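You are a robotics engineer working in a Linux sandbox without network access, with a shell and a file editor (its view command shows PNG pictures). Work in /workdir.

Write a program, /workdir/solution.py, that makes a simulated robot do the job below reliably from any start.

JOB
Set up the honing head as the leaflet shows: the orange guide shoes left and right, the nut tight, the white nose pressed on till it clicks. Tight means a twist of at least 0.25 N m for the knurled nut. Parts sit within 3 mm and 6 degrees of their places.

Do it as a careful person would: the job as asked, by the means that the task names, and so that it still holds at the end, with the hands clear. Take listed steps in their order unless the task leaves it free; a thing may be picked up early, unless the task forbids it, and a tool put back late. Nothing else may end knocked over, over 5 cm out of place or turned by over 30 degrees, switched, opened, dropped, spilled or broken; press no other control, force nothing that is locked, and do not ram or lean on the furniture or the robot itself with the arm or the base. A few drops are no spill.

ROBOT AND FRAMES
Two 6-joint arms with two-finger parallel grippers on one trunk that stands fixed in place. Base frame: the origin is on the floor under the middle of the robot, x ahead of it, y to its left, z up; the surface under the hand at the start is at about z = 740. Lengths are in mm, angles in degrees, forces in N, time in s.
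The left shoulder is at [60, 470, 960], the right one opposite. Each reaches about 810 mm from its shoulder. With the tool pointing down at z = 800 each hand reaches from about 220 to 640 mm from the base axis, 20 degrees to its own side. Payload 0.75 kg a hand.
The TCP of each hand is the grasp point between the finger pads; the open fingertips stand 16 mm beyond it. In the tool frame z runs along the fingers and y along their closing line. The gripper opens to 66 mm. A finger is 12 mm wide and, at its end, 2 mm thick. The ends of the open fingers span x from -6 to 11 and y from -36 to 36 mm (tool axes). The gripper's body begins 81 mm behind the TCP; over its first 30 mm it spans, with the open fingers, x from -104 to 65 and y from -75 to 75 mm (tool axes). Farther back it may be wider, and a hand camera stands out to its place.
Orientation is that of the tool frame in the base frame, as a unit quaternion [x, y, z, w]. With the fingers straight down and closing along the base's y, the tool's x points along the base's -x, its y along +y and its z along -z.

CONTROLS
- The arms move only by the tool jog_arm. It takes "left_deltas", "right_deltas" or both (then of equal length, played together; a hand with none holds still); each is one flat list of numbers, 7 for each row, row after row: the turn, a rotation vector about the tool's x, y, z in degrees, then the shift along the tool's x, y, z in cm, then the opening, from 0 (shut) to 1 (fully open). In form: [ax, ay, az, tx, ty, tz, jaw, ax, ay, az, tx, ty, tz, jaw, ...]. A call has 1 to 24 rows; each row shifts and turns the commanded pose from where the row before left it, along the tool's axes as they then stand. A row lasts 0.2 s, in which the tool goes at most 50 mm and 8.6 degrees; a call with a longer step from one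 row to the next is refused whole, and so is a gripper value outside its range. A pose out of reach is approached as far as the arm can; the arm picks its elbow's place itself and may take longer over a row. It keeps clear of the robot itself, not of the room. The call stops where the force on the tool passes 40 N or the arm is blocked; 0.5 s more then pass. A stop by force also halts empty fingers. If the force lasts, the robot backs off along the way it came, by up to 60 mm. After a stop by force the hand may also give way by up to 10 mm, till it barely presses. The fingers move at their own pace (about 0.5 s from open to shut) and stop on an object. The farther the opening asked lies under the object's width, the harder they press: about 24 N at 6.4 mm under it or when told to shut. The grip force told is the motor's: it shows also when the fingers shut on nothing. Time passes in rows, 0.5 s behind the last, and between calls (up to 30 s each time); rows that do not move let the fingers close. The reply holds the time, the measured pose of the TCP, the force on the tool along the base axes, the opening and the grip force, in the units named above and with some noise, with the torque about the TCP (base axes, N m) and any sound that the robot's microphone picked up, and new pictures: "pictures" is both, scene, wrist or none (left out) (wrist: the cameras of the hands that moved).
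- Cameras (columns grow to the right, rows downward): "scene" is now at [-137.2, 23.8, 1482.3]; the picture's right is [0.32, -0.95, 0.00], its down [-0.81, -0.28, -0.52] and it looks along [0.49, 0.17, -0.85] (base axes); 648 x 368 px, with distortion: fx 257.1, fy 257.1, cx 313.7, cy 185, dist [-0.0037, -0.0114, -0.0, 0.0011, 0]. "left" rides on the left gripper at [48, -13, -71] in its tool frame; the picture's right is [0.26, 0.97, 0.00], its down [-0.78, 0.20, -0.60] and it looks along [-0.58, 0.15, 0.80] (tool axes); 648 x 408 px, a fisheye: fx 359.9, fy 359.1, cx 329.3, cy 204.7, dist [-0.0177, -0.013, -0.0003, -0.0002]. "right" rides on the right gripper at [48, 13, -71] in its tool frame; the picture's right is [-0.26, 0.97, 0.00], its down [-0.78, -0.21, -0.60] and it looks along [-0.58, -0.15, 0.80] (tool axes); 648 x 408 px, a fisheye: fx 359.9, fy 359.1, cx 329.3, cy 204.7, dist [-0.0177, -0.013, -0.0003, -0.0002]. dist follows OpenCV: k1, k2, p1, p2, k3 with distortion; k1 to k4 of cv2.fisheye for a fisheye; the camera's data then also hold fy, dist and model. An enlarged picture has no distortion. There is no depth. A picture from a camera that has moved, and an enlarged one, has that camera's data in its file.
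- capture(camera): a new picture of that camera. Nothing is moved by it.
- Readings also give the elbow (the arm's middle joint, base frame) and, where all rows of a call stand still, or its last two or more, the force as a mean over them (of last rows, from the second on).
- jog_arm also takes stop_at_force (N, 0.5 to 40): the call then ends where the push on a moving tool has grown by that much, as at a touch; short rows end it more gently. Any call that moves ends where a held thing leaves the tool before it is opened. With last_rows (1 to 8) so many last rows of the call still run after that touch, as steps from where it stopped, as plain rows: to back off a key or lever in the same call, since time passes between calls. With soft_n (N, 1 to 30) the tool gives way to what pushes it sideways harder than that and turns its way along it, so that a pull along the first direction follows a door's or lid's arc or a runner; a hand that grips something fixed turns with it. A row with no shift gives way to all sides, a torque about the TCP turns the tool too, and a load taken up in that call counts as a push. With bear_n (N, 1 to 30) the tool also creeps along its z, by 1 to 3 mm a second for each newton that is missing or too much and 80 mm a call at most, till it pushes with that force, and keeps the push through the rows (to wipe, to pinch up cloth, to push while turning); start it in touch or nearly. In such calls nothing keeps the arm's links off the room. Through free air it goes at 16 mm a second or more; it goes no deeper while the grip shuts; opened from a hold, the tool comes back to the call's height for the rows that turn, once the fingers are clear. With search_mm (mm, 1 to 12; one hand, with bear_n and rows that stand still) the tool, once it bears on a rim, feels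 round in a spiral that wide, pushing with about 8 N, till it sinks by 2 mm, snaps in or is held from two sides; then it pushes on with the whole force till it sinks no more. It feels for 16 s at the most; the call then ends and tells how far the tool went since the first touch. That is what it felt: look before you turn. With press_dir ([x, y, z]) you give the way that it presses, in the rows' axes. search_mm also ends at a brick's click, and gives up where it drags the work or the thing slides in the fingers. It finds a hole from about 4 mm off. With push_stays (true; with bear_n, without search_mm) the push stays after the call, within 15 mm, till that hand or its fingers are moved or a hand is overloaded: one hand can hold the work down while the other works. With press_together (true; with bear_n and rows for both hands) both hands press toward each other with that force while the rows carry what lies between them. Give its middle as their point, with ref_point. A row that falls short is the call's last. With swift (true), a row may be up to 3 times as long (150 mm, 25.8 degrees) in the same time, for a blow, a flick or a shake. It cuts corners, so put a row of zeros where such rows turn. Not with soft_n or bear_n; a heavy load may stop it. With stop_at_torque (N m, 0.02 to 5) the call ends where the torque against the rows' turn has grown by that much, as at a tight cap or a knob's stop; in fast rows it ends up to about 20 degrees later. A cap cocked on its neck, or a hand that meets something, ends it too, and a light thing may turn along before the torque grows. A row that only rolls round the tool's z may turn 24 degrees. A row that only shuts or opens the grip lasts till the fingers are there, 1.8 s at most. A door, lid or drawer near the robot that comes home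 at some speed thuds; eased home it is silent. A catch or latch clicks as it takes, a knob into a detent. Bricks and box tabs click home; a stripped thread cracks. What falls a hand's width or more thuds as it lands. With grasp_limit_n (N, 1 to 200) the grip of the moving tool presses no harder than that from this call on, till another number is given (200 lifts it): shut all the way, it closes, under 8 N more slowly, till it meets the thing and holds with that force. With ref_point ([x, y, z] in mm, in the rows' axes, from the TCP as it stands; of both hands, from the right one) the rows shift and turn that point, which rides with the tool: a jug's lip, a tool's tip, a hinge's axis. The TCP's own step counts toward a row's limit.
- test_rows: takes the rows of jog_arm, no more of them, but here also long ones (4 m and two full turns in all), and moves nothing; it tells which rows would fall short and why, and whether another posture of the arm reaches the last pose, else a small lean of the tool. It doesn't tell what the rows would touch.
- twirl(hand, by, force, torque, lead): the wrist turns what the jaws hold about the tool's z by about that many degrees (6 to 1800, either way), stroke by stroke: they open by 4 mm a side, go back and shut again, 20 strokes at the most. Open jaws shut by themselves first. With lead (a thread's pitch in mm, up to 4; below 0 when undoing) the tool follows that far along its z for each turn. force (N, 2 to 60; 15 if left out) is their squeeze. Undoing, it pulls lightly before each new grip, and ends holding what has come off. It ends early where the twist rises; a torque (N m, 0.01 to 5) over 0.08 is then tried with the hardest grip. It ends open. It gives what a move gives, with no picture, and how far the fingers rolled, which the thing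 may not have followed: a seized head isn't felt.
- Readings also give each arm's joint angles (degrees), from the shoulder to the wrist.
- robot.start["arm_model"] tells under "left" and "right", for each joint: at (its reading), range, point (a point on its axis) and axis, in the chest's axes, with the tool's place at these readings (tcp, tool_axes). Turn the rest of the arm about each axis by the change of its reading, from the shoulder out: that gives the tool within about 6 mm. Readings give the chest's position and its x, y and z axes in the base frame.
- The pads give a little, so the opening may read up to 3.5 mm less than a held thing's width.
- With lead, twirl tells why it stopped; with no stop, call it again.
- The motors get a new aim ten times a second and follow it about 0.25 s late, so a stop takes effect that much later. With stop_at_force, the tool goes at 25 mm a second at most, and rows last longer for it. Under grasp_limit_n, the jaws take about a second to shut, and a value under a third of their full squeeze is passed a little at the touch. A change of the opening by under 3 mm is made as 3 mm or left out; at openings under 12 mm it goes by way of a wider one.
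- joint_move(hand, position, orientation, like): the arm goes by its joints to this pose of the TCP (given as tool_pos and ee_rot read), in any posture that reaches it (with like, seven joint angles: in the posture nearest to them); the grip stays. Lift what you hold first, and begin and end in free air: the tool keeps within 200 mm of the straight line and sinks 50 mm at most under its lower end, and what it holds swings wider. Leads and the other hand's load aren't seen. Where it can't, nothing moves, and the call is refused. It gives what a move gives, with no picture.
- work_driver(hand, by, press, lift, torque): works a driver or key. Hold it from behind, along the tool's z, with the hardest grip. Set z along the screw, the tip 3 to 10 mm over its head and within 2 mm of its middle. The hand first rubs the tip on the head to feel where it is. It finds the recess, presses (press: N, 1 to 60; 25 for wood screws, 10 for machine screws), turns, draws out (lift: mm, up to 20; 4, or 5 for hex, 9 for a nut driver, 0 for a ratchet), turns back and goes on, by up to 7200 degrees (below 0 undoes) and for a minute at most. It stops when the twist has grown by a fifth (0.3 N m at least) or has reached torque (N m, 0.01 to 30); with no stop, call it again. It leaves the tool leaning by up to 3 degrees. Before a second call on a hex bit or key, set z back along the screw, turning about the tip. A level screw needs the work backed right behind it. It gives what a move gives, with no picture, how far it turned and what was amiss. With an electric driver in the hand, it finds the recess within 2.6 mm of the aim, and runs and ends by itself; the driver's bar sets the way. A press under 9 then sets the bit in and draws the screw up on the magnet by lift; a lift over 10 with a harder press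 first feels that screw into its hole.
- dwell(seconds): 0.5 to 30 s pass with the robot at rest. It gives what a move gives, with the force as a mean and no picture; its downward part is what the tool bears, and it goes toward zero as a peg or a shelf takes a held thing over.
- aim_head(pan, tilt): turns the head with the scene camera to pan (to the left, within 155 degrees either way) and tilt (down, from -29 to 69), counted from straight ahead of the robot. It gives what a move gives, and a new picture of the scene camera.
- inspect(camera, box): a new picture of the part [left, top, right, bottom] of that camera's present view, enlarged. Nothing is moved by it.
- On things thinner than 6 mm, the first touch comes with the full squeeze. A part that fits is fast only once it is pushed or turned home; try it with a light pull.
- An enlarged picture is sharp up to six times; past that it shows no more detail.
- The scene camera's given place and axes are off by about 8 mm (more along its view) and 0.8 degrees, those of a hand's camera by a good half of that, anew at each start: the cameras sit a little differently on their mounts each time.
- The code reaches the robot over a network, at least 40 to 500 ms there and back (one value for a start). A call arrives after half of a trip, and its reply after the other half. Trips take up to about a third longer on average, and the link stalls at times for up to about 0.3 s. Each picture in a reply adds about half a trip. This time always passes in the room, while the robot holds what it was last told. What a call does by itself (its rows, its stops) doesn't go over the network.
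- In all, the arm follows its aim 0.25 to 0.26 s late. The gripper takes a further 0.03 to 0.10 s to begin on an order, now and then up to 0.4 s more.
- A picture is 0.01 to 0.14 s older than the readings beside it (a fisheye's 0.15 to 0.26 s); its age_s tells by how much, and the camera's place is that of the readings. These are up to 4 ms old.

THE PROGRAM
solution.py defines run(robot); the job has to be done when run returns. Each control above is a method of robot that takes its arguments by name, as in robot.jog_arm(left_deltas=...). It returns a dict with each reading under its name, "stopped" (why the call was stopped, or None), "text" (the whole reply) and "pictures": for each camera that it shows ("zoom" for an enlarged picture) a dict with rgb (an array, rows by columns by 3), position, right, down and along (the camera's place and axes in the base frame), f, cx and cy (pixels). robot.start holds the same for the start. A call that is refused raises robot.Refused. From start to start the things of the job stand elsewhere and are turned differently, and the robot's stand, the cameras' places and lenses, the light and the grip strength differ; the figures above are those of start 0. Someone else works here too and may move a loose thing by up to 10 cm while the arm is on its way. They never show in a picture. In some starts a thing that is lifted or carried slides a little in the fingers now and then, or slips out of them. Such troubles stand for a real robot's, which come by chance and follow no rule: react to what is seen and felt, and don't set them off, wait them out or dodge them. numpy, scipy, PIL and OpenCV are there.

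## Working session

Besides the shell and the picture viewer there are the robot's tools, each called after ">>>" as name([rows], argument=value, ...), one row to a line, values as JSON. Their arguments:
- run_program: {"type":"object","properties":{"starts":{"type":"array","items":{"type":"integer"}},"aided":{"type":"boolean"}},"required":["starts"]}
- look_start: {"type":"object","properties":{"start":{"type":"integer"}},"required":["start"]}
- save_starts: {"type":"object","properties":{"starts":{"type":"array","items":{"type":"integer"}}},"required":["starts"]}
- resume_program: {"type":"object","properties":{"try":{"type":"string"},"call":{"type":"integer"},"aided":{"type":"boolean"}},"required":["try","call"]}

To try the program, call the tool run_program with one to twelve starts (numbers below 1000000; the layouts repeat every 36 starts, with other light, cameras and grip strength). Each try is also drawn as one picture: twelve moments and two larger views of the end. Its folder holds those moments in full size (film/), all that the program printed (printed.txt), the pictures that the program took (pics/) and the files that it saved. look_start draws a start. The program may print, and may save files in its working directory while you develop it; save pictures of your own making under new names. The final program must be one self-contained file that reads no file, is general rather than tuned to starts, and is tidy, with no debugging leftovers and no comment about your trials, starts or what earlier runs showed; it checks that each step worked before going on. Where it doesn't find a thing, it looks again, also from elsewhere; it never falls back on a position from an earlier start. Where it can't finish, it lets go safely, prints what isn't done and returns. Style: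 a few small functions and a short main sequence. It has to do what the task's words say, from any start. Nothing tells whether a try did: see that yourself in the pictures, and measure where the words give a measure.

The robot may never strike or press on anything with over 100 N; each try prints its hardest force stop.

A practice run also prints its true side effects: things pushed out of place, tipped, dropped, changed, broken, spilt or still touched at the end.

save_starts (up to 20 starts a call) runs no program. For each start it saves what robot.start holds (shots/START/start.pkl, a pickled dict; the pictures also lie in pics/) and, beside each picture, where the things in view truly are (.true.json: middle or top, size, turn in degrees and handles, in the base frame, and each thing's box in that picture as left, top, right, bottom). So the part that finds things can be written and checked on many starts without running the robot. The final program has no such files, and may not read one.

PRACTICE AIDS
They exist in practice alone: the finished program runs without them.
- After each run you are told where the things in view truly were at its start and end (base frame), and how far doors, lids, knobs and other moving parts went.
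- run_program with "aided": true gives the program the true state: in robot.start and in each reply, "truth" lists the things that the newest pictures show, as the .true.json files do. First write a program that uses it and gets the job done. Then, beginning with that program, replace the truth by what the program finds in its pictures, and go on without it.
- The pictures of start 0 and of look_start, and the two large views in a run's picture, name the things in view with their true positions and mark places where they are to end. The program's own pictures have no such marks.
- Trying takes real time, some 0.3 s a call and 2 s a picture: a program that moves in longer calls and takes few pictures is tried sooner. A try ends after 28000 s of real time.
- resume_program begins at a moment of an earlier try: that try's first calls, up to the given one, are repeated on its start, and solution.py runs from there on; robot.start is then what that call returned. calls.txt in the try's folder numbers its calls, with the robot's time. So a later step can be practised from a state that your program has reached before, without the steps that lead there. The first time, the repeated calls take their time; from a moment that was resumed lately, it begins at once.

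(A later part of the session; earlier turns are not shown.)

```bash
cd /workdir && cat shapes.py arm.py
```

```text
TABLE = 740.0
FLANGE_TOP, SLOT_FOOT, BODY_TOP, NECK_TOP = 41.5, 51.7, 111.5, 133.9
SPRING_TOP, RING_TOP, THREAD_TOP, NOSE_FOOT, STEM_TOP = 97.2, 121.4, 127.4, 145.2, 158.7
STONE_RADIUS, PITCH = 23.6, 1.5


def stand_shape():
    """The bolted plate with the slotted body; the origin lies on the table, on the body's axis."""
    s = Shape(1.5)
    s.box(-44.1, 44.1, -60.1, 60.1, 0, 9.6)
    for x in (-34, 34):
        for y in (-49.1, 49.1):
            corners = polar(5.66, np.arange(0, 360, 60)) + [x, y]
            s.block(np.c_[corners, [9.6] * 6], np.c_[corners, [14.15] * 6])
    s.round(21.55, 9.6, 21.55, 34, rims=(0,))
    s.round(30.8, 34, 30.8, 40.1)
    s.round(24.55, 40.1, 24.55, BODY_TOP, rims=(0,))
    s.round(11.7, BODY_TOP, 11.7, NECK_TOP - 1, rims=(1,))
    s.arc(8.35, NECK_TOP - 0.8)
    half = np.array([(24.3, 3.45, 52), (24.3, 3.45, BODY_TOP), (18.6, 3.45, BODY_TOP),
                     (18.6, 5.42, BODY_TOP), (13.55, 5.42, BODY_TOP)])
    for angle in range(30, 360, 60):
        s.arc(24.55, BODY_TOP, angle + 8.1, angle + 51.9)
        s.line(*apply(spin(angle), np.r_[half, half[::-1] * [1, -1, 1]]))
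    return s


def stone_shape():
    """A stone or shoe, standing on its origin, with its T-head toward +x."""
    s = Shape()
    s.soft_box(-9.1, -1.74, -5.88, 5.88, 0, 59.4, 0.88)
    s.box(-2.25, 5.95, -2.85, 2.85, 0.3, 59.1)
    s.soft_box(5.45, 9.6, -4.86, 4.86, 0.05, 59.35, 0.8)
    return s


def rack_shape():
    s = Shape(1.5)
    s.box(-17.9, 17.9, -130, 130, 0, 20)
    for y in POCKETS:
        s.line(*[(a * 10.4, y + b * 6.9, 20) for a, b in ((1, 1), (1, -1), (-1, -1), (-1, 1), (1, 1))])
    return s


def ring_shape(outer, inner, height, edge, chamfer):
    s = Shape()
    s.ring((outer, edge), (outer, height - edge), (outer - edge, height), (inner + chamfer, height),
           (inner, height - chamfer), (inner, chamfer), (inner + chamfer, 0), (outer - edge, 0))
    return s


def holder_shape():
    s = Shape()
    s.box(-20.2, 20.2, -45.6, 45.6, 0, 30)
    for y in HOLES:
        s.line(*np.c_[polar(8.7, np.arange(0, 361, 10)) + [0, y], [30] * 37])
    return s


def spring_shape():
    s = Shape()
    turns = np.linspace(-8.45, 0, 250)
    heights = np.interp(turns, [-8, -0.45], [0.9, 44.6])
    s.wires.append((np.c_[polar(6.41, 170 + 360 * turns), heights], 0.95, 0))
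    return s


def cone_shape():
    s = Shape()
    s.round(4.96, 0, 7.94, 11.84, rims=(0,))
    for lower, upper in (((7.94, 11.84), (7.94, 45.63)), ((7.94, 45.63), (7.44, 46.13)),
                         ((4.95, 46.13), (4.95, 60.5)), ((4.95, 60.5), (3.96, 61.5))):
        s.round(*lower, *upper, rims=(1,))
    return s


def nose_shape():
    s = Shape()
    s.round(13, 0, 13, 17.5)
    s.round(13, 17.5, 7, 25.55, rims=(1,))
    return s


def fingers_shape(width):
    """Both fingers; the origin lies midway between their tips."""
    s = Shape()
    for side in (-1, 1):
        tip, root = ([(x, side * (width / 2 + y), z) for x, y in ((x0, y0), (x1, y0), (x1, y1), (x0, y1))]
                     for x0, x1, y0, y1, z in ((-5, 5, 0, 1.65, 0), (-26.2, 17.1, 6, 27.6, -60)))
        s.block(tip, root, edges=False)
        s.line(root[0], *tip[:3], root[2])
    return s


def palm_shape():
    """The gripper's body and its camera, in the same frame as the fingers."""
    s = Shape(8)
    s.box(-109, 60, -75, 75, -127, -97)
    s.box(30, 62, -35, 35, -97, -77)
    s.box(-50, 50, -50, 50, -260, -127)
    return s


POCKETS, HOLES = np.arange(112.5, -113, -45), (-22.4, 22.4)
STAND, STONE, RACK, HOLDER = stand_shape(), stone_shape(), rack_shape(), holder_shape()
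BLACK, RED = ring_shape(29.65, 25.13, 10, 0.5, 1.2), ring_shape(28.73, 12.14, 9.94, 0.48, 1.49)
NUT = ring_shape(19.72, 12.06, 12.92, 0.28, 1.18)
SPRING, CONE, NOSE, PALM = spring_shape(), cone_shape(), nose_shape(), palm_shape()


PLAY = np.radians([0.28, 0.85, 0.5, 0.1, 0.13, 0.32])
JITTER = np.radians([0.08, 0.13, 0.22, 0.25, 0.25, 0.25])
MOUNT = shift(2, 0, 16.3)
TOUCH = 5.5
BEARING = -40
SCATTER = np.r_[np.zeros((1, 3)), np.random.default_rng(0).normal(size=(1500, 3))]


class Trouble(Exception):
    """A step didn't work."""


class Stopped(Trouble):
    """The robot ended a move early."""


def rows_between(A, B, stride):
    way = gap(A, B)
    n = int(max(size(way[:3]) / stride, np.degrees(size(way[3:])) / 8)) + 1
    return [moved(A, way * (i + 1) / n) for i in range(n)]


class Arm:
    """One arm. Poses are true poses of the hand: the point midway between the fingertips."""

    JOINTS = [0, 1, 3, 4, 5, 6]

    def __init__(self, robot, side):
        self.robot, self.side = robot, side
        model, chest = robot.start["arm_model"][side], np.array(robot.start["chest position"])
        self.rest = np.array(model["at"])[self.JOINTS]
        self.limits = np.array(model["range"])[self.JOINTS]
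        self.points = np.array(model["point"])[self.JOINTS] + chest
        self.axes = np.array(model["axis"])[self.JOINTS]
        self.tool = pose(ortho(np.array(model["tool_axes"]).T), model["tcp"] + chest)
        self.shoulder = self.points[1]
        self.heard = []
        self.note(robot.start)
        self.lens = robot.start["pictures"][side]
        self.wrist = inv(camera_pose(self.lens)) @ self.read
        self.eye = inv(self.wrist @ MOUNT)
        self.command, self.slack, self.jaw = self.read, np.zeros(6), 66.0
        self.bias = np.zeros(12)
        self.doubt = np.diag(np.r_[np.radians([1, 1, 1, 2, 2.5, 4]), 10, 10, 6, np.radians([1, 1, 1])] ** 2)
        self.last_sight, self.held = self.read, None

    def note(self, reply):
        self.reply = reply
        self.read = pose(Rotation.from_quat(reply[self.side + "_ee_rot"]).as_matrix(),
                         reply[self.side + "_tool_pos"])
        self.joints = np.array(reply[self.side + "_joint angles"])[self.JOINTS]
        self.width = reply[self.side + "_grip_width"]
        self.heard += [line for line in reply["text"].splitlines() if line.startswith("heard")]
        self.push = (reply.get(self.side + "_mean force") or reply[self.side + "_wrist_force"])[2]
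        self.roll_torque = -self.read[:3, 2] @ reply[self.side + "_moment"]

    def forward(self, joints):
        """The hand's pose by the arm's model, and how it changes with each joint."""
        T, axes, points = np.eye(4), [], []
        for axis, point, angle in zip(self.axes, self.points, np.radians(joints - self.rest)):
            axes.append(T[:3, :3] @ axis)
            points.append(apply(T, point))
            T = T @ twist(np.r_[0, 0, 0, axis * angle], point)
        T = T @ self.tool @ MOUNT
        return T, np.c_[np.cross(axes, T[:3, 3] - points), axes].T

    def solve(self, goal, joints):
        """Joint angles for a hand pose, and by how many degrees they keep off limits and singularities."""
        scale = np.array([1, 1, 1, 200, 200, 200])
        for _ in range(30):
            T, J = self.forward(joints)
            miss, J = gap(T, goal) * scale, J * scale[:, None]
            if size(miss) < 0.1:
                room = np.minimum(joints - self.limits[:, 0], self.limits[:, 1] - joints).min()
                return joints, min(room, joints[2] - 21, joints[4] - 8)
            step = np.degrees(np.linalg.solve(J.T @ J + 4 * np.eye(6), J.T @ miss))
            joints = np.clip(joints + step * min(1, 20 / np.abs(step).max()), *self.limits.T)
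        return joints, -size(miss) - 20

    def room(self, *goals):
        """By how many degrees the joints keep off limits and singularities at all these poses."""
        rooms = []
        for goal in goals:
            goal = shift(*-self.bias[6:9]) @ goal
            way = goal[:3, 3] - 216 * goal[:3, 2] - self.shoulder
            if size(way) > 612:
                return 612 - size(way) - 20
            waist = self.rest[0] + self.axes[0, 2] * (heading(way) - heading(self.points[4] - self.shoulder))
            roll = (heading(goal[:, 1]) - 90 - heading(way) + 180) % 360 - 180
            rooms.append(self.solve(goal, np.array([waist, 35, 75, 0, 60, -roll]))[1])
        return min(rooms)

    def within_reach(self, goal):
        """The goal, drawn toward the shoulder as far as the arm needs."""
        inward = np.r_[polar(5, heading(self.shoulder - goal[:3, 3]))[0], 0]
        while size(goal[:3, 3] - 216 * goal[:3, 2] - self.bias[6:9] - self.shoulder) > 592 and size((goal[:3, 3] - self.shoulder)[:2]) > 300:
            goal = shift(*inward) @ goal
        return goal

    def slopes(self, joints):
        return np.c_[self.forward(joints)[1], np.eye(6)]

    @property
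    def hand(self):
        return moved(self.read @ MOUNT, self.slopes(self.joints) @ self.bias)

    def reading_for(self, goal):
        """What the motors read when the hand truly is at goal."""
        joints = self.solve(goal, self.joints)[0]
        return moved(goal, -self.slopes(joints) @ self.bias) @ inv(MOUNT)

    def jog(self, path, hold=2, **options):
        """Send the commanded tool through the given poses, a row each, and keep track of the joints' play."""
        joints, hand, poses = self.joints, self.read @ MOUNT, [self.command] + path
        steps = np.array([gap(A, B) for A, B in zip(poses, path)] + [np.zeros(6)] * hold)
        rows = [[*np.degrees(step[3:] @ T[:3, :3]), *step[:3] @ T[:3, :3] / 10, self.jaw / 66]
                for step, T in zip(steps, poses + poses[-1:] * hold)]
        for first in range(0, len(rows), 24):
            deltas = np.round(rows[first:first + 24], 5).ravel().tolist()
            self.note(self.robot.jog_arm(**{self.side + "_deltas": deltas}, **options))
            if self.reply["stopped"]:
                self.command, self.slack = self.read, np.zeros(6)
                raise Stopped(self.reply["stopped"])
        J = self.forward(self.joints)[1]
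        turns = [np.linalg.solve(J, gap(A @ MOUNT, B @ MOUNT)) for A, B in zip(poses, path)]
        if np.abs(steps[:, 3:]).max() < 1e-6 and np.abs(steps).sum() < 40:
            turned = np.radians(self.joints - joints)
            turned += np.linalg.pinv(J[:3]) @ (gap(hand, self.read @ MOUNT)[:3] - J[:3] @ turned)
            lag = self.slack + sum(turns) - turned
            sure = (turned * np.sign(lag) > JITTER) | (np.abs(lag) > PLAY)
            self.slack = lag - 0.7 * sure * (lag - np.sign(lag) * PLAY)
            self.command = poses[-1]
        else:
            for turn in turns:
                self.slack = np.clip(self.slack + turn, -PLAY, PLAY)
            self.command = self.ideal()
        return self.reply

    def ideal(self):
        return moved(self.read @ MOUNT, self.forward(self.joints)[1] @ self.slack) @ inv(MOUNT)

    def line(self, target, stride):
        path, joints = rows_between(self.command, target, stride), self.joints
        for T in path:
            joints, room = self.solve(T @ MOUNT, joints)
            if room < -6:
                raise Trouble(f"the {self.side} hand can't reach {T[:3, 3].round()}")
        return path

    def move(self, goal, stride=35, hold=2):
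        """Go straight to a pose through free air, to within a few millimetres."""
        self.command, goal = self.ideal(), self.reading_for(goal) @ MOUNT
        J = self.forward(self.solve(goal, self.joints)[0])[1]
        turns = np.linalg.solve(J, gap(self.read @ MOUNT, goal))
        slack = np.clip(self.slack + 8 * turns, -PLAY, PLAY)
        return self.jog(self.line(moved(goal, J @ slack) @ inv(MOUNT), stride), hold)

    def sweep(self, goals, **options):
        """Go through poses that lie a row apart."""
        self.command, path = self.ideal(), []
        joints, slack, last = self.joints, self.slack, self.read @ MOUNT
        for goal in goals:
            goal = self.reading_for(goal) @ MOUNT
            joints = self.solve(goal, joints)[0]
            J = self.forward(joints)[1]
            slack = np.clip(slack + 2 * np.linalg.solve(J, gap(last, goal)), -PLAY, PLAY)
            path.append(moved(goal, J @ slack) @ inv(MOUNT))
            last = goal
        steps = zip([self.command] + path, path)
        return self.jog([T for A, B in steps for T in rows_between(A, B, 35)], **options)

    def creep(self, way, point=(0, 0, 0)):
        """Shift a point that rides with the hand by a short way, allowing for the joints' play."""
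        J = self.forward(self.joints)[1]
        effect = J[:3] + np.cross(J[3:].T, self.hand[:3, :3] @ point).T
        drive, step = np.linalg.inv(J)[:, :3], np.array(way, float)
        for radius in (10, 4, 1.5, 0.5, 0.15):
            steps = step + radius * SCATTER
            lag, cost = self.slack + steps @ drive.T, 0.001 * (steps ** 2).sum(1)
            cost += 0.15 * (np.degrees(steps @ drive[2]) ** 2)
            for doubt, weight in ((-0.4, 0.3), (-0.1, 1), (0.2, 0.1)):
                far = PLAY * (1 + doubt)
                turns = lag - np.clip(lag, -np.where(self.slack > 0, far, PLAY), np.where(self.slack > 0, PLAY, far))
                cost += weight * ((turns @ effect.T - way) ** 2 @ [1, 1, 0.3])
            step = steps[np.argmin(cost)]
        self.jog([shift(*step * part) @ self.command for part in (0.5, 1)])

    def miss(self, goal, point):
        return apply(goal, point) - apply(self.hand, point)

    def settle(self, goal, across=1.0, height=1.5, point=(0, 0, 0)):
        """Bring a point that rides with the hand to where goal has it, through free air."""
        for _ in range(8):
            miss = self.miss(goal, point)
            if size(miss[:2]) < across and abs(miss[2]) < height:
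                return True
            if self.push > TOUCH:
                break
            self.creep(miss, point)
        return False

    def lower(self, goal, stride, point=(0, 0, 0), force=TOUCH):
        """Sink to the goal's height, keeping over it; False if something holds the hand up before."""
        for _ in range(int(12 - 1.5 * self.miss(goal, point)[2] / stride)):
            miss = self.miss(goal, point)
            if miss[2] > -0.8:
                return True
            if self.push > force:
                break
            self.creep([*np.clip(miss[:2], -2, 2), np.clip(miss[2], -stride, -1.5)], point)
        return False

    def rise(self, goal, stride):
        """Rise to the goal's height, keeping under it."""
        for _ in range(12):
            miss = self.miss(goal, (0, 0, 0))
            if miss[2] > 1.5:
                self.creep([*np.clip(miss[:2], -2, 2), min(miss[2], stride)])

    def unload(self):
        """Take back the push that the hand has built up."""
        for _ in range(4):
            if self.push > TOUCH - 1:
                self.jog(rows_between(self.command, shift(z=1.6 * (self.push - 1)) @ self.command, 30))

    def grip(self, width, force=200):
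        self.jaw = width
        self.jog([], 1, grasp_limit_n=force)

    def picture(self, points, margin):
        """An enlarged picture of some points and of what lies within margin (mm) of them."""
        v = apply(inv(self.hand @ self.eye), points)
        off = np.arctan2(np.hypot(v[:, :1], v[:, 1:2]), v[:, 2:])
        pixels = [self.lens["cx"], self.lens["cy"]] + self.lens["f"] * off * unit(v[:, :2])
        border = self.lens["f"] * margin / np.linalg.norm(v, axis=1, keepdims=True)
        frame = np.array([648, 408])
        low = np.clip((pixels - border).min(0), 0, frame - 60)
        high = np.clip((pixels + border).max(0), low + 60, frame)
        box = [int(x) for x in (*low, *high)]
        picture = Picture(self.robot.inspect(camera=self.side, box=box)["pictures"]["zoom"])
        self.read = picture.T @ self.wrist
        picture.T = self.hand @ self.eye
        picture.cover = [(fingers_shape(self.width), self.hand)]
        return picture

    def calibrate(self):
        """Find where the camera sits, from how it sees the fingertips."""
        self.grip(30)
        self.jog([], 2)
        picture = self.picture(apply(self.hand, [[0, 0, -10]]), 36)
        (fingers, hand), picture.cover = picture.cover[0], []
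        guesses = [shift(*depth * picture.T[:3, 2]) @ hand for depth in (-8, 0, 8)]
        seen, score = best(locate([picture], fingers, T, T[:3, 3], belief(6, 0.5), 18) for T in guesses)
        if score < 0.7:
            raise Trouble(f"the {self.side} camera doesn't make out its fingers")
        self.eye = inv(seen) @ picture.T

    def sight(self, picture, shape, place, others=()):
        """Learn from a fixed thing in a new picture where the hand truly is; corrects the picture too."""
        way = gap(self.last_sight, self.read)
        far = min(1, size(way[:3]) / 250 + size(way[3:]) / 2 + 0.04)
        doubt = self.doubt + np.diag(np.r_[np.zeros(6), [5 * far] * 3, [np.radians(0.7 * far)] * 3] ** 2)
        H, hand = self.slopes(self.joints), self.hand
        spread = H @ doubt @ H.T
        radius, angle = (2.5 * np.sqrt(np.diag(spread)[k:k + 3].max()) for k in (0, 3))
        turns = (0, -4, 4, -8, 8) if angle > 0.08 else (0,)
        for depths in ((0,), (-radius / 2, 0, radius / 2)):
            seen, score = locate([picture], shape, place, hand[:3, 3], np.linalg.inv(spread),
                                 np.clip(radius, 2 + 3 * len(depths), 40), others, turns, depths)
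            if score > 0.62:
                break
        else:
            return False
        gain = doubt @ H.T @ np.linalg.inv(spread)
        self.bias = self.bias + gain @ gap(hand, place @ inv(seen) @ hand)
        self.doubt = doubt - gain @ (spread - np.linalg.inv(belief(0.3, 0.2))) @ gain.T
        self.last_sight = self.read
        change = place @ inv(seen)
        picture.T = change @ picture.T
        picture.cover[0] = (picture.cover[0][0], change @ hand)
        return True
```

```bash
cd /workdir && cat cell.py
```

```text
class Part:
    """A loose part. It is held at the height hold, enters at the height entry, and belongs at seat on the stand."""

    def __init__(self, name, shape, seat, entry, hold, width, skin=None, colour=None):
        self.name, self.shape, self.seat, self.entry = name, shape, seat, entry
        self.hold, self.width, self.skin, self.colour = hold, width, skin, colour
        self.round = shape is not STONE
        self.tip = [0, 0, 0] if self.round else [4.5, 0, 0]
        self.pose = self.fixture = None
        self.seated = False

    def grip(self, turn, tilt):
        """The hand's pose in the part's frame."""
        if self.round or turn % 180:
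            return aim(turn, tilt, [0, 0, self.hold])
        return aim(turn, tilt, [-5.5, 0, self.hold - 1])

    def grips(self, tilts=(25, 30, 35)):
        return [self.grip(turn, tilt) for turn in range(0, 360, 15 if self.round else 90) for tilt in tilts]

    def across(self, grip):
        return 18.8 if not self.round and abs(grip[0, 1]) > 0.7 else self.width

    def opening(self, grip, gap=8):
        return min(66, self.across(grip) + 2 * gap)

    def belief(self, T, millimetres, tilt, yaw):
        return belief(millimetres, [tilt, tilt, 0.3 if self.round else yaw], T[:3, :3])

    def ends(self, T):
        return apply(T, [[0, 0, 0], [0, 0, self.shape.height]])

    def has_colour(self, picture, T):
        change = np.log(picture.colour(apply(T, self.skin)) / self.colour)
        return np.ptp(change) < 0.35 and abs(change.mean()) < 0.45


def apart(a, A, b, B):
    """About how far two shapes at their poses are from each other."""
    rough = size(apply(A, a.middle) - apply(B, b.middle)) - 0.8 * (a.span + b.span)
    if rough > 30:
        return rough
    return min(a.distance(apply(inv(A) @ B, b.cloud)), b.distance(apply(inv(B) @ A, a.cloud)))


def on_table(T):
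    return shift(*T[:2, 3], TABLE) @ spin(heading(T[:, 0]))


def search(picture, shape, yaws=(0,), accept=lambda T: True):
    """Where a shape stands on the table in front of the robot, or None."""
    found = []
    for yaw in yaws:
        guess = shift(460, 0, TABLE) @ spin(yaw)
        for T, _ in candidates(picture, shape, guess, np.eye(3, 2) * [0.55, 1], 440, count=20 // len(yaws)):
            if accept(T):
                found.append(refine([picture], shape, T, T, T[:3, 3], belief([10, 10, 3], [0.3, 0.3, 6]), (), (2, 1, 1)))
    T, score = best(found)
    return on_table(T) if score > 0.7 else None


class Cell:
    """The robot, and what it knows about the things in front of it."""

    def __init__(self, robot):
        self.robot = robot
        self.left, self.right = self.arms = Arm(robot, "left"), Arm(robot, "right")
        self.stand = self.rack = self.holder = None
        self.parts = make_parts()

    def things(self, *but):
        fixed = [(STAND, self.stand), (RACK, self.rack), (HOLDER, self.holder)]
        loose = [(part.shape, part.pose) for part in self.parts if part not in but]
        return [(shape, T) for shape, T in fixed + loose if T is not None and shape not in but]

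    def clearance(self, hand, opening, part):
        """How near the open gripper comes to anything but the part."""
        gripper = (fingers_shape(opening), PALM)
        near = [apart(a, hand, b, T) for a in gripper for b, T in self.things(part)]
        return min(near + [apply(hand, PALM.cloud)[:, 2].min() - TABLE - 10])

    def ease(self, arm, part, T, grip):
        """How easily the hand gets at a part that stands at T; below zero it can't."""
        hand = T @ grip
        room = arm.room(hand, hand @ shift(z=-90), shift(z=45) @ hand)
        return room if room < 0 else min(room, 1.5 * self.clearance(hand, part.opening(grip), part) - 3, 20)

    def travel(self, arm, goal, height=210):
        """Go up, across at the given height over the table, and down."""
        for T in (arm.hand, goal):
            if T[2, 3] < TABLE + height - 12:
                arm.move(arm.within_reach(shift(z=TABLE + height - T[2, 3]) @ T), hold=0)
        arm.move(goal)

    def park(self, arm):
        side = np.sign(arm.shoulder[1])
        goal = aim(-10 * side, 0, [280, 440 * side, TABLE + 210])
        if size(arm.hand[:3, 3] - goal[:3, 3]) > 40:
            self.travel(arm, goal)

    def overview(self, pan=0, tilt=50):
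        """The table as the head sees it, with the arms out of the way."""
        for arm in self.arms:
            self.park(arm)
        view = self.robot.aim_head(pan=pan, tilt=tilt)["pictures"]["scene"]
        half = view["f"] * np.array([0.46, 0.26])
        centre = np.array([view["cx"], view["cy"]])
        box = [int(x) for x in np.r_[centre - half, centre + half]]
        return Picture(self.robot.inspect(camera="scene", box=box)["pictures"]["zoom"])

    def scan(self):
        """See where the parts that lie loose on the table are now."""
        picture = self.overview()
        for part in self.parts:
            def accept(T):
                free = all(apart(part.shape, shift(z=3) @ T, *thing) > -3 for thing in self.things(part))
                return part.has_colour(picture, T) and free
            if part.colour and not part.seated:
                T = search(picture, part.shape, accept=accept)
                print('scan', part.name, None if T is None else T[:2, 3])
                if T is not None:
                    part.pose = T

    def view(self, arm, points):
        """A picture of the stand and of some points by it, which also tells where the hand truly is; or None."""
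        other = self.right if arm is self.left else self.left
        picture = arm.picture([*points, apply(self.stand, [0, 0, 60])], 42)
        picture.cover += [(fingers_shape(other.width), other.hand), (PALM, other.hand)]
        firm = [part for part in self.parts if part.seated and part.round and part.shape is not SPRING]
        head = Assembly([(STAND, np.eye(4))] + [(part.shape, part.seat) for part in firm])
        return picture if arm.sight(picture, head, self.stand, self.things(STAND, *firm)) else None

    def look(self, arm, part, radius):
        """See where a part that isn't in the hand lies."""
        picture = arm.picture(part.ends(part.pose), part.width / 2 + radius + 10)
        T, score = locate([picture], part.shape, part.pose, apply(part.pose, part.shape.middle),
                          part.belief(part.pose, radius / 2, 1, 5), radius, self.things(part),
                          depths=(-radius / 2, 0, radius / 2))
        if score < 0.45:
            raise Trouble(f"the {part.name} isn't where it was")
        part.pose = T

    def fit_held(self, picture, arm, part):
        """The pose of the part in an arm's fingers, where it may have slid or swung; None if it doesn't show."""
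        hand = arm.hand
        for swings, radius in (((0,), 5), ((-24, -12, 0, 12, 24), 14)):
            guesses = [hand @ pose(rot([0, np.radians(swing), 0]), [0, 0, 0]) @ arm.held for swing in swings]
            T, score = best(locate([picture], part.shape, T, hand[:3, 3], part.belief(T, radius / 2, 3, 3), radius,
                                   self.things(part), depths=(-radius / 2, 0, radius / 2)) for T in guesses)
            if score > 0.6:
                break
        return T if score > 0.5 else None

    def look_held(self, arm, part):
        """See how the part sits in the fingers."""
        T = self.fit_held(arm.picture(part.ends(arm.hand @ arm.held), part.width / 2 + 15), arm, part)
        if T is None:
            raise Trouble(f"the {part.name} isn't seen in the fingers")
        arm.held, part.pose = inv(arm.hand) @ T, T

    def watch(self, part):
        """Measure the part in the left hand against the stand, with both hands' cameras."""
        left, fits = self.left, []
        for arm in self.arms:
            part.pose = left.hand @ left.held
            picture = self.view(arm, part.ends(part.pose))
            T = self.fit_held(picture, left, part) if picture else None
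            if T is not None:
                fits.append((picture, T))
                left.held = inv(left.hand) @ fuse(fits, part.tip)
                g = gap(self.stand @ part.seat, T); print('    single', g[:3], np.degrees(g[3:]))
        if not fits:
            raise Trouble(f"the {part.name} isn't seen over the stand")
        part.pose = left.hand @ left.held
        g = gap(self.stand @ part.seat, part.pose); print('    fused ', g[:3], np.degrees(g[3:]))

    def pick(self, arm, part, grip):
        arm.jaw = part.opening(grip)
        self.travel(arm, part.pose @ grip @ shift(z=-90))
        if part.fixture:
            shape, T = (RACK, self.rack) if part.fixture == "rack" else (HOLDER, self.holder)
            arm.sight(arm.picture(apply(part.pose, [[0, 0, 20]]), 85), shape, T, self.things(shape))
        self.look(arm, part, 8 if part.fixture else 25)
        arm.move(part.pose @ grip @ shift(z=-36))
        self.look(arm, part, 6)
        arm.move(shift(z=10) @ part.pose @ grip)
        arm.settle(shift(z=9) @ part.pose @ grip, 1.2, 3)
        arm.lower(part.pose @ grip, 3.5)
        self.look(arm, part, 4)
        arm.settle(part.pose @ grip, 1.0, 1.5)
        held = inv(arm.hand) @ part.pose
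        arm.grip(0)
        print('gripped', part.name, arm.width, arm.reply[arm.side + '_grasp_force'], inv(held)[:3, 3])
        if not -4.5 < arm.width - part.across(grip) < 1.5:
            raise Trouble(f"the fingers missed the {part.name}")
        arm.held = held
        if part.fixture:
            arm.rise(shift(z=30) @ arm.hand, 6)
        part.fixture = None
        arm.move(shift(z=45) @ arm.hand, stride=8)
        self.look_held(arm, part)
        print('held', inv(arm.held)[:3, 3], np.degrees(gap(grip, inv(arm.held))[3:]), arm.width)

    def release(self, arm, opening):
        arm.unload()
        arm.grip(opening)
        arm.held = None
        arm.rise(shift(z=12) @ arm.hand, 6)
        arm.move(shift(z=40) @ arm.hand, 15)

    def set_down(self, arm, part, place):
        """Stand the part that is in the hand on the table."""
        self.travel(arm, shift(z=25) @ place @ inv(arm.held))
        self.look_held(arm, part)
        goal = place @ inv(arm.held)
        arm.move(shift(z=10) @ goal)
        if arm.lower(shift(z=-15) @ goal, 2.5, arm.held[:3, 3]):
            raise Trouble(f"the table isn't felt under the {part.name}")
        print('down', (arm.hand @ arm.held)[:3, 3], lean(arm.hand @ arm.held))
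        part.pose = on_table(arm.hand @ arm.held)
        self.release(arm, part.opening(inv(arm.held), 10))

    def over(self, part, z, held=None):
        """The left hand's pose that holds the part over its seat, at a height over the table."""
        grip = inv(self.left.held if held is None else held)
        T = self.stand @ shift(z=z - part.seat[2, 3]) @ part.seat
        if part.round:
            T = T @ spin(BEARING - heading((T @ grip)[:, 2]))
        return T @ grip

    def seat_grips(self, part):
        """The grips with which the left hand can bring the part to its seat."""
        def room(grip):
            return min(10, self.left.room(*[self.over(part, part.entry + z, inv(grip)) for z in (35, 0, -25)]))
        if part.round:
            return part.grips((30,))
        return [max(part.grips((25, 30, 35, 40)), key=lambda grip: room(grip) + 0.1 * lean(grip))]

    def meeting(self, arm, part):
        """A free place where an arm can stand the part that it holds, and the left hand take it."""
        grips = self.seat_grips(part)

        def ease(T):
            return min(self.ease(arm, part, T, inv(arm.held)), max(self.ease(self.left, part, T, g) for g in grips))
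        spots = sorted(product(range(280, 460, 20), range(-160, 101, 20)), key=lambda spot: size(np.subtract(spot, (370, -20))))
        for spot in spots:
            T = shift(*spot, TABLE)
            if min(apart(part.shape, T, *thing) for thing in self.things(part)) > 40:
                T = max((T @ spin(yaw) for yaw in range(0, 360, 15)), key=ease)
                print('meeting', spot, heading(T[:, 0]), ease(T))
                if ease(T) > 8:
                    return T
        raise Trouble(f"there is no free place for the {part.name}")

    def fetch(self, part):
        """Get the part into the left hand, by way of the right one where need be."""
        left, right = self.arms
        grips = self.seat_grips(part)
        print('seat grip', part.name, heading(grips[0][:, 2]), 180 - lean(grips[0]))
        if max(self.ease(left, part, part.pose, grip) for grip in grips) < 4:
            grip = max(part.grips(), key=lambda grip: self.ease(right, part, part.pose, grip) + 0.1 * lean(grip))
            print('right grip', heading(grip[:, 2]), 180 - lean(grip), self.ease(right, part, part.pose, grip))
            self.pick(right, part, grip)
            self.set_down(right, part, self.meeting(right, part))
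            self.park(right)
        self.pick(left, part, max(grips, key=lambda grip: self.ease(left, part, part.pose, grip)
                                  - 0.02 * abs(heading((part.pose @ grip)[:, 2]) - BEARING)))

    def vantage(self, lefts):
        """Bring the right hand's camera to where it sees the stand and is clear of these poses of the left hand."""
        right = self.right

        def merit(view):
            azimuth, back = view
            T = self.stand @ aim(azimuth, 38, [0, 0, BODY_TOP]) @ shift(x=5, z=-back)
            near = min(apart(a, T, b, hand) for a in (PALM, fingers_shape(66))
                       for b in (PALM, fingers_shape(40)) for hand in lefts)
            return min(near - 25, 2 * right.room(T) - 10, 0) - 0.05 * back - 0.05 * abs(azimuth - 60), T
        right.jaw = 66
        m, goal = max(map(merit, product((45, 60, 75, 90, 105), (175, 200, 225))), key=lambda pair: pair[0])
        print('vantage', m, heading(goal[:, 2]), goal[:3, 3])
        self.travel(right, goal @ shift(z=-30))
        right.move(goal)

    def thread(self, part):
        """Bring the part that is in the left hand over its seat, and its lower end down past the rim."""
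        left, entry = self.left, part.entry
        top = max([NECK_TOP] + [other.seat[2, 3] + other.shape.height for other in self.parts if other.seated])
        self.travel(left, self.over(part, top + 16))
        self.vantage([self.over(part, entry + z) for z in (40, 0, -35)])
        self.watch(part)
        for attempt in range(12):
            left.move(self.over(part, entry + 7))
            self.watch(part)
            tip = apply(left.held, part.tip)
            nudge = shift(*polar(0.25 * max(attempt - 2, 0) ** 0.8, 137 * attempt)[0])
            left.lower(nudge @ self.over(part, entry + 2), 3, tip)
            left.settle(nudge @ self.over(part, entry + 1.8), 0.35, 1.3, tip)
            left.lower(nudge @ self.over(part, entry - 5.5), 2.5, tip)
            self.watch(part)
            off = apply(inv(self.stand @ part.seat) @ part.pose, part.tip) - part.tip
            print('ATTEMPT', part.name, attempt, off - [0, 0, entry - part.seat[2, 3]])
            if size(off[:2]) < 2.5 and off[2] + part.seat[2, 3] < entry - 3:
                return
        raise Trouble(f"the {part.name} doesn't go in")

    def let_down(self, part):
        """Lower the threaded part as far as the fingers can go along, and let it go."""
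        left = self.left
        opening = part.opening(inv(left.held), 5)
        depth = next((z for z in np.arange(part.seat[2, 3] + 1, part.entry)
                      if self.clearance(self.over(part, z), opening, part) > 2.5), part.entry)
        print('depth', depth)
        left.lower(self.over(part, depth), 6, apply(left.held, part.tip), 10)
        self.release(left, opening)

    def check(self, part, arms):
        """See how far over its seat the part stands."""
        seat = self.stand @ part.seat
        part.pose = seat
        pictures = [picture for picture in (self.view(arm, part.ends(seat)) for arm in arms) if picture]
        fits = []
        for z in np.arange(0, part.entry - part.seat[2, 3] + 2, 2):
            T = shift(z=z) @ seat
            fits.append(refine(pictures, part.shape, T, T, T[:3, 3], part.belief(T, 1, 2, 2), self.things(part), (3, 2, 1)))
        T, score = best(fits)
        g = gap(seat, T); print('CHECK', part.name, g[:3], np.degrees(g[3:]), score, np.array([f[1] for f in fits]))
        locate(pictures, part.shape, T, T[:3, 3], part.belief(T, 1, 2, 2), 2, self.things(part))
        if score < 0.45:
            raise Trouble(f"the {part.name} isn't seen on the stand")
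        part.pose = T
        return T[2, 3] - seat[2, 3]

    def press(self, part, force):
        """Push the part down by its top, with the edge of the shut fingertips."""
        left, edge = self.left, [5, 0, 0]
        top = part.shape.cloud[part.shape.cloud[:, 2] > part.shape.height - 0.3]
        top = apply(part.pose, top)
        point = top[np.argmax(top[:, 2])] if part.shape in (BLACK, RED) else top.mean(0)
        goal = aim(BEARING, 25, point) @ shift(*np.negative(edge))
        left.grip(0)
        left.move(shift(z=14) @ goal)
        self.view(left, [point])
        left.settle(shift(z=4) @ goal, 0.8, 2, edge)
        left.lower(shift(z=-4) @ goal, 2.5, edge)
        r = left.jog([], 20, bear_n=force, soft_n=3, press_dir=(-left.read[2, :3]).tolist())
        print('PRESS', left.miss(goal, edge), r['text'])
        left.jog(rows_between(left.command, shift(z=40 + 2 * force) @ left.command, 15))
        print('after press', left.miss(goal, edge))


def make_parts():
    stones = [Part("guide shoe" if abs(angle) == 90 else "stone", STONE,
                   spin(angle + 180) @ shift(-STONE_RADIUS, 0, SLOT_FOOT), BODY_TOP, 49, 11.6)
              for angle in (90, -90, 30, -30, 150, -150)]
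    return [Part("black ring", BLACK, shift(z=FLANGE_TOP), BODY_TOP, 4.5, 59.5, circle(27.5, 10), (0.45, 0.45, 0.46)),
            *stones,
            Part("spring", SPRING, shift(z=SLOT_FOOT), NECK_TOP, 38, 15),
            Part("feed cone", CONE, shift(z=SPRING_TOP), NECK_TOP, 52, 10),
            Part("red ring", RED, shift(z=BODY_TOP), NECK_TOP, 4.5, 58, circle(21, 10), (1.15, 0.35, 0.28)),
            Part("nut", NUT, shift(z=RING_TOP), NECK_TOP, 5, 39.5, circle(16, 13), (1.26, 1.02, 0.43)),
            Part("nose", NOSE, shift(z=NOSE_FOOT), STEM_TOP, 8, 26, circle(5, 25), (1.6, 1.55, 1.48))]


def survey(cell):
    for arm in cell.arms:
        cell.park(arm)
        arm.calibrate()
    picture = cell.overview()
    cell.stand = search(picture, STAND, range(-20, 21, 10))
    cell.rack = search(picture, RACK, range(-10, 11, 5))
    cell.holder = search(picture, HOLDER, range(-20, 21, 10))
    pockets = [cell.rack @ shift(y=y, z=4) for y in POCKETS]
    face = [(-9.3, y, z) for y in (-2, 0, 2) for z in (30, 40, 50)]
    pockets.sort(key=lambda T: -np.divide(*picture.colour(apply(T, face))[:2]))
    for part, T in zip(cell.parts[1:7], pockets):
        part.pose, part.fixture = T, "rack"
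    for part, y in zip(cell.parts[7:9], HOLES[::-1]):
        part.pose, part.fixture = cell.holder @ shift(y=y, z=4), "holder"
    cell.travel(cell.left, cell.stand @ aim(BEARING, 20, [0, 0, BODY_TOP]) @ shift(z=-110))
    cell.vantage([cell.left.hand])
    for arm in cell.arms:
        cell.view(arm, apply(cell.stand, [[0, 0, 30], [0, 0, 110]]))
```

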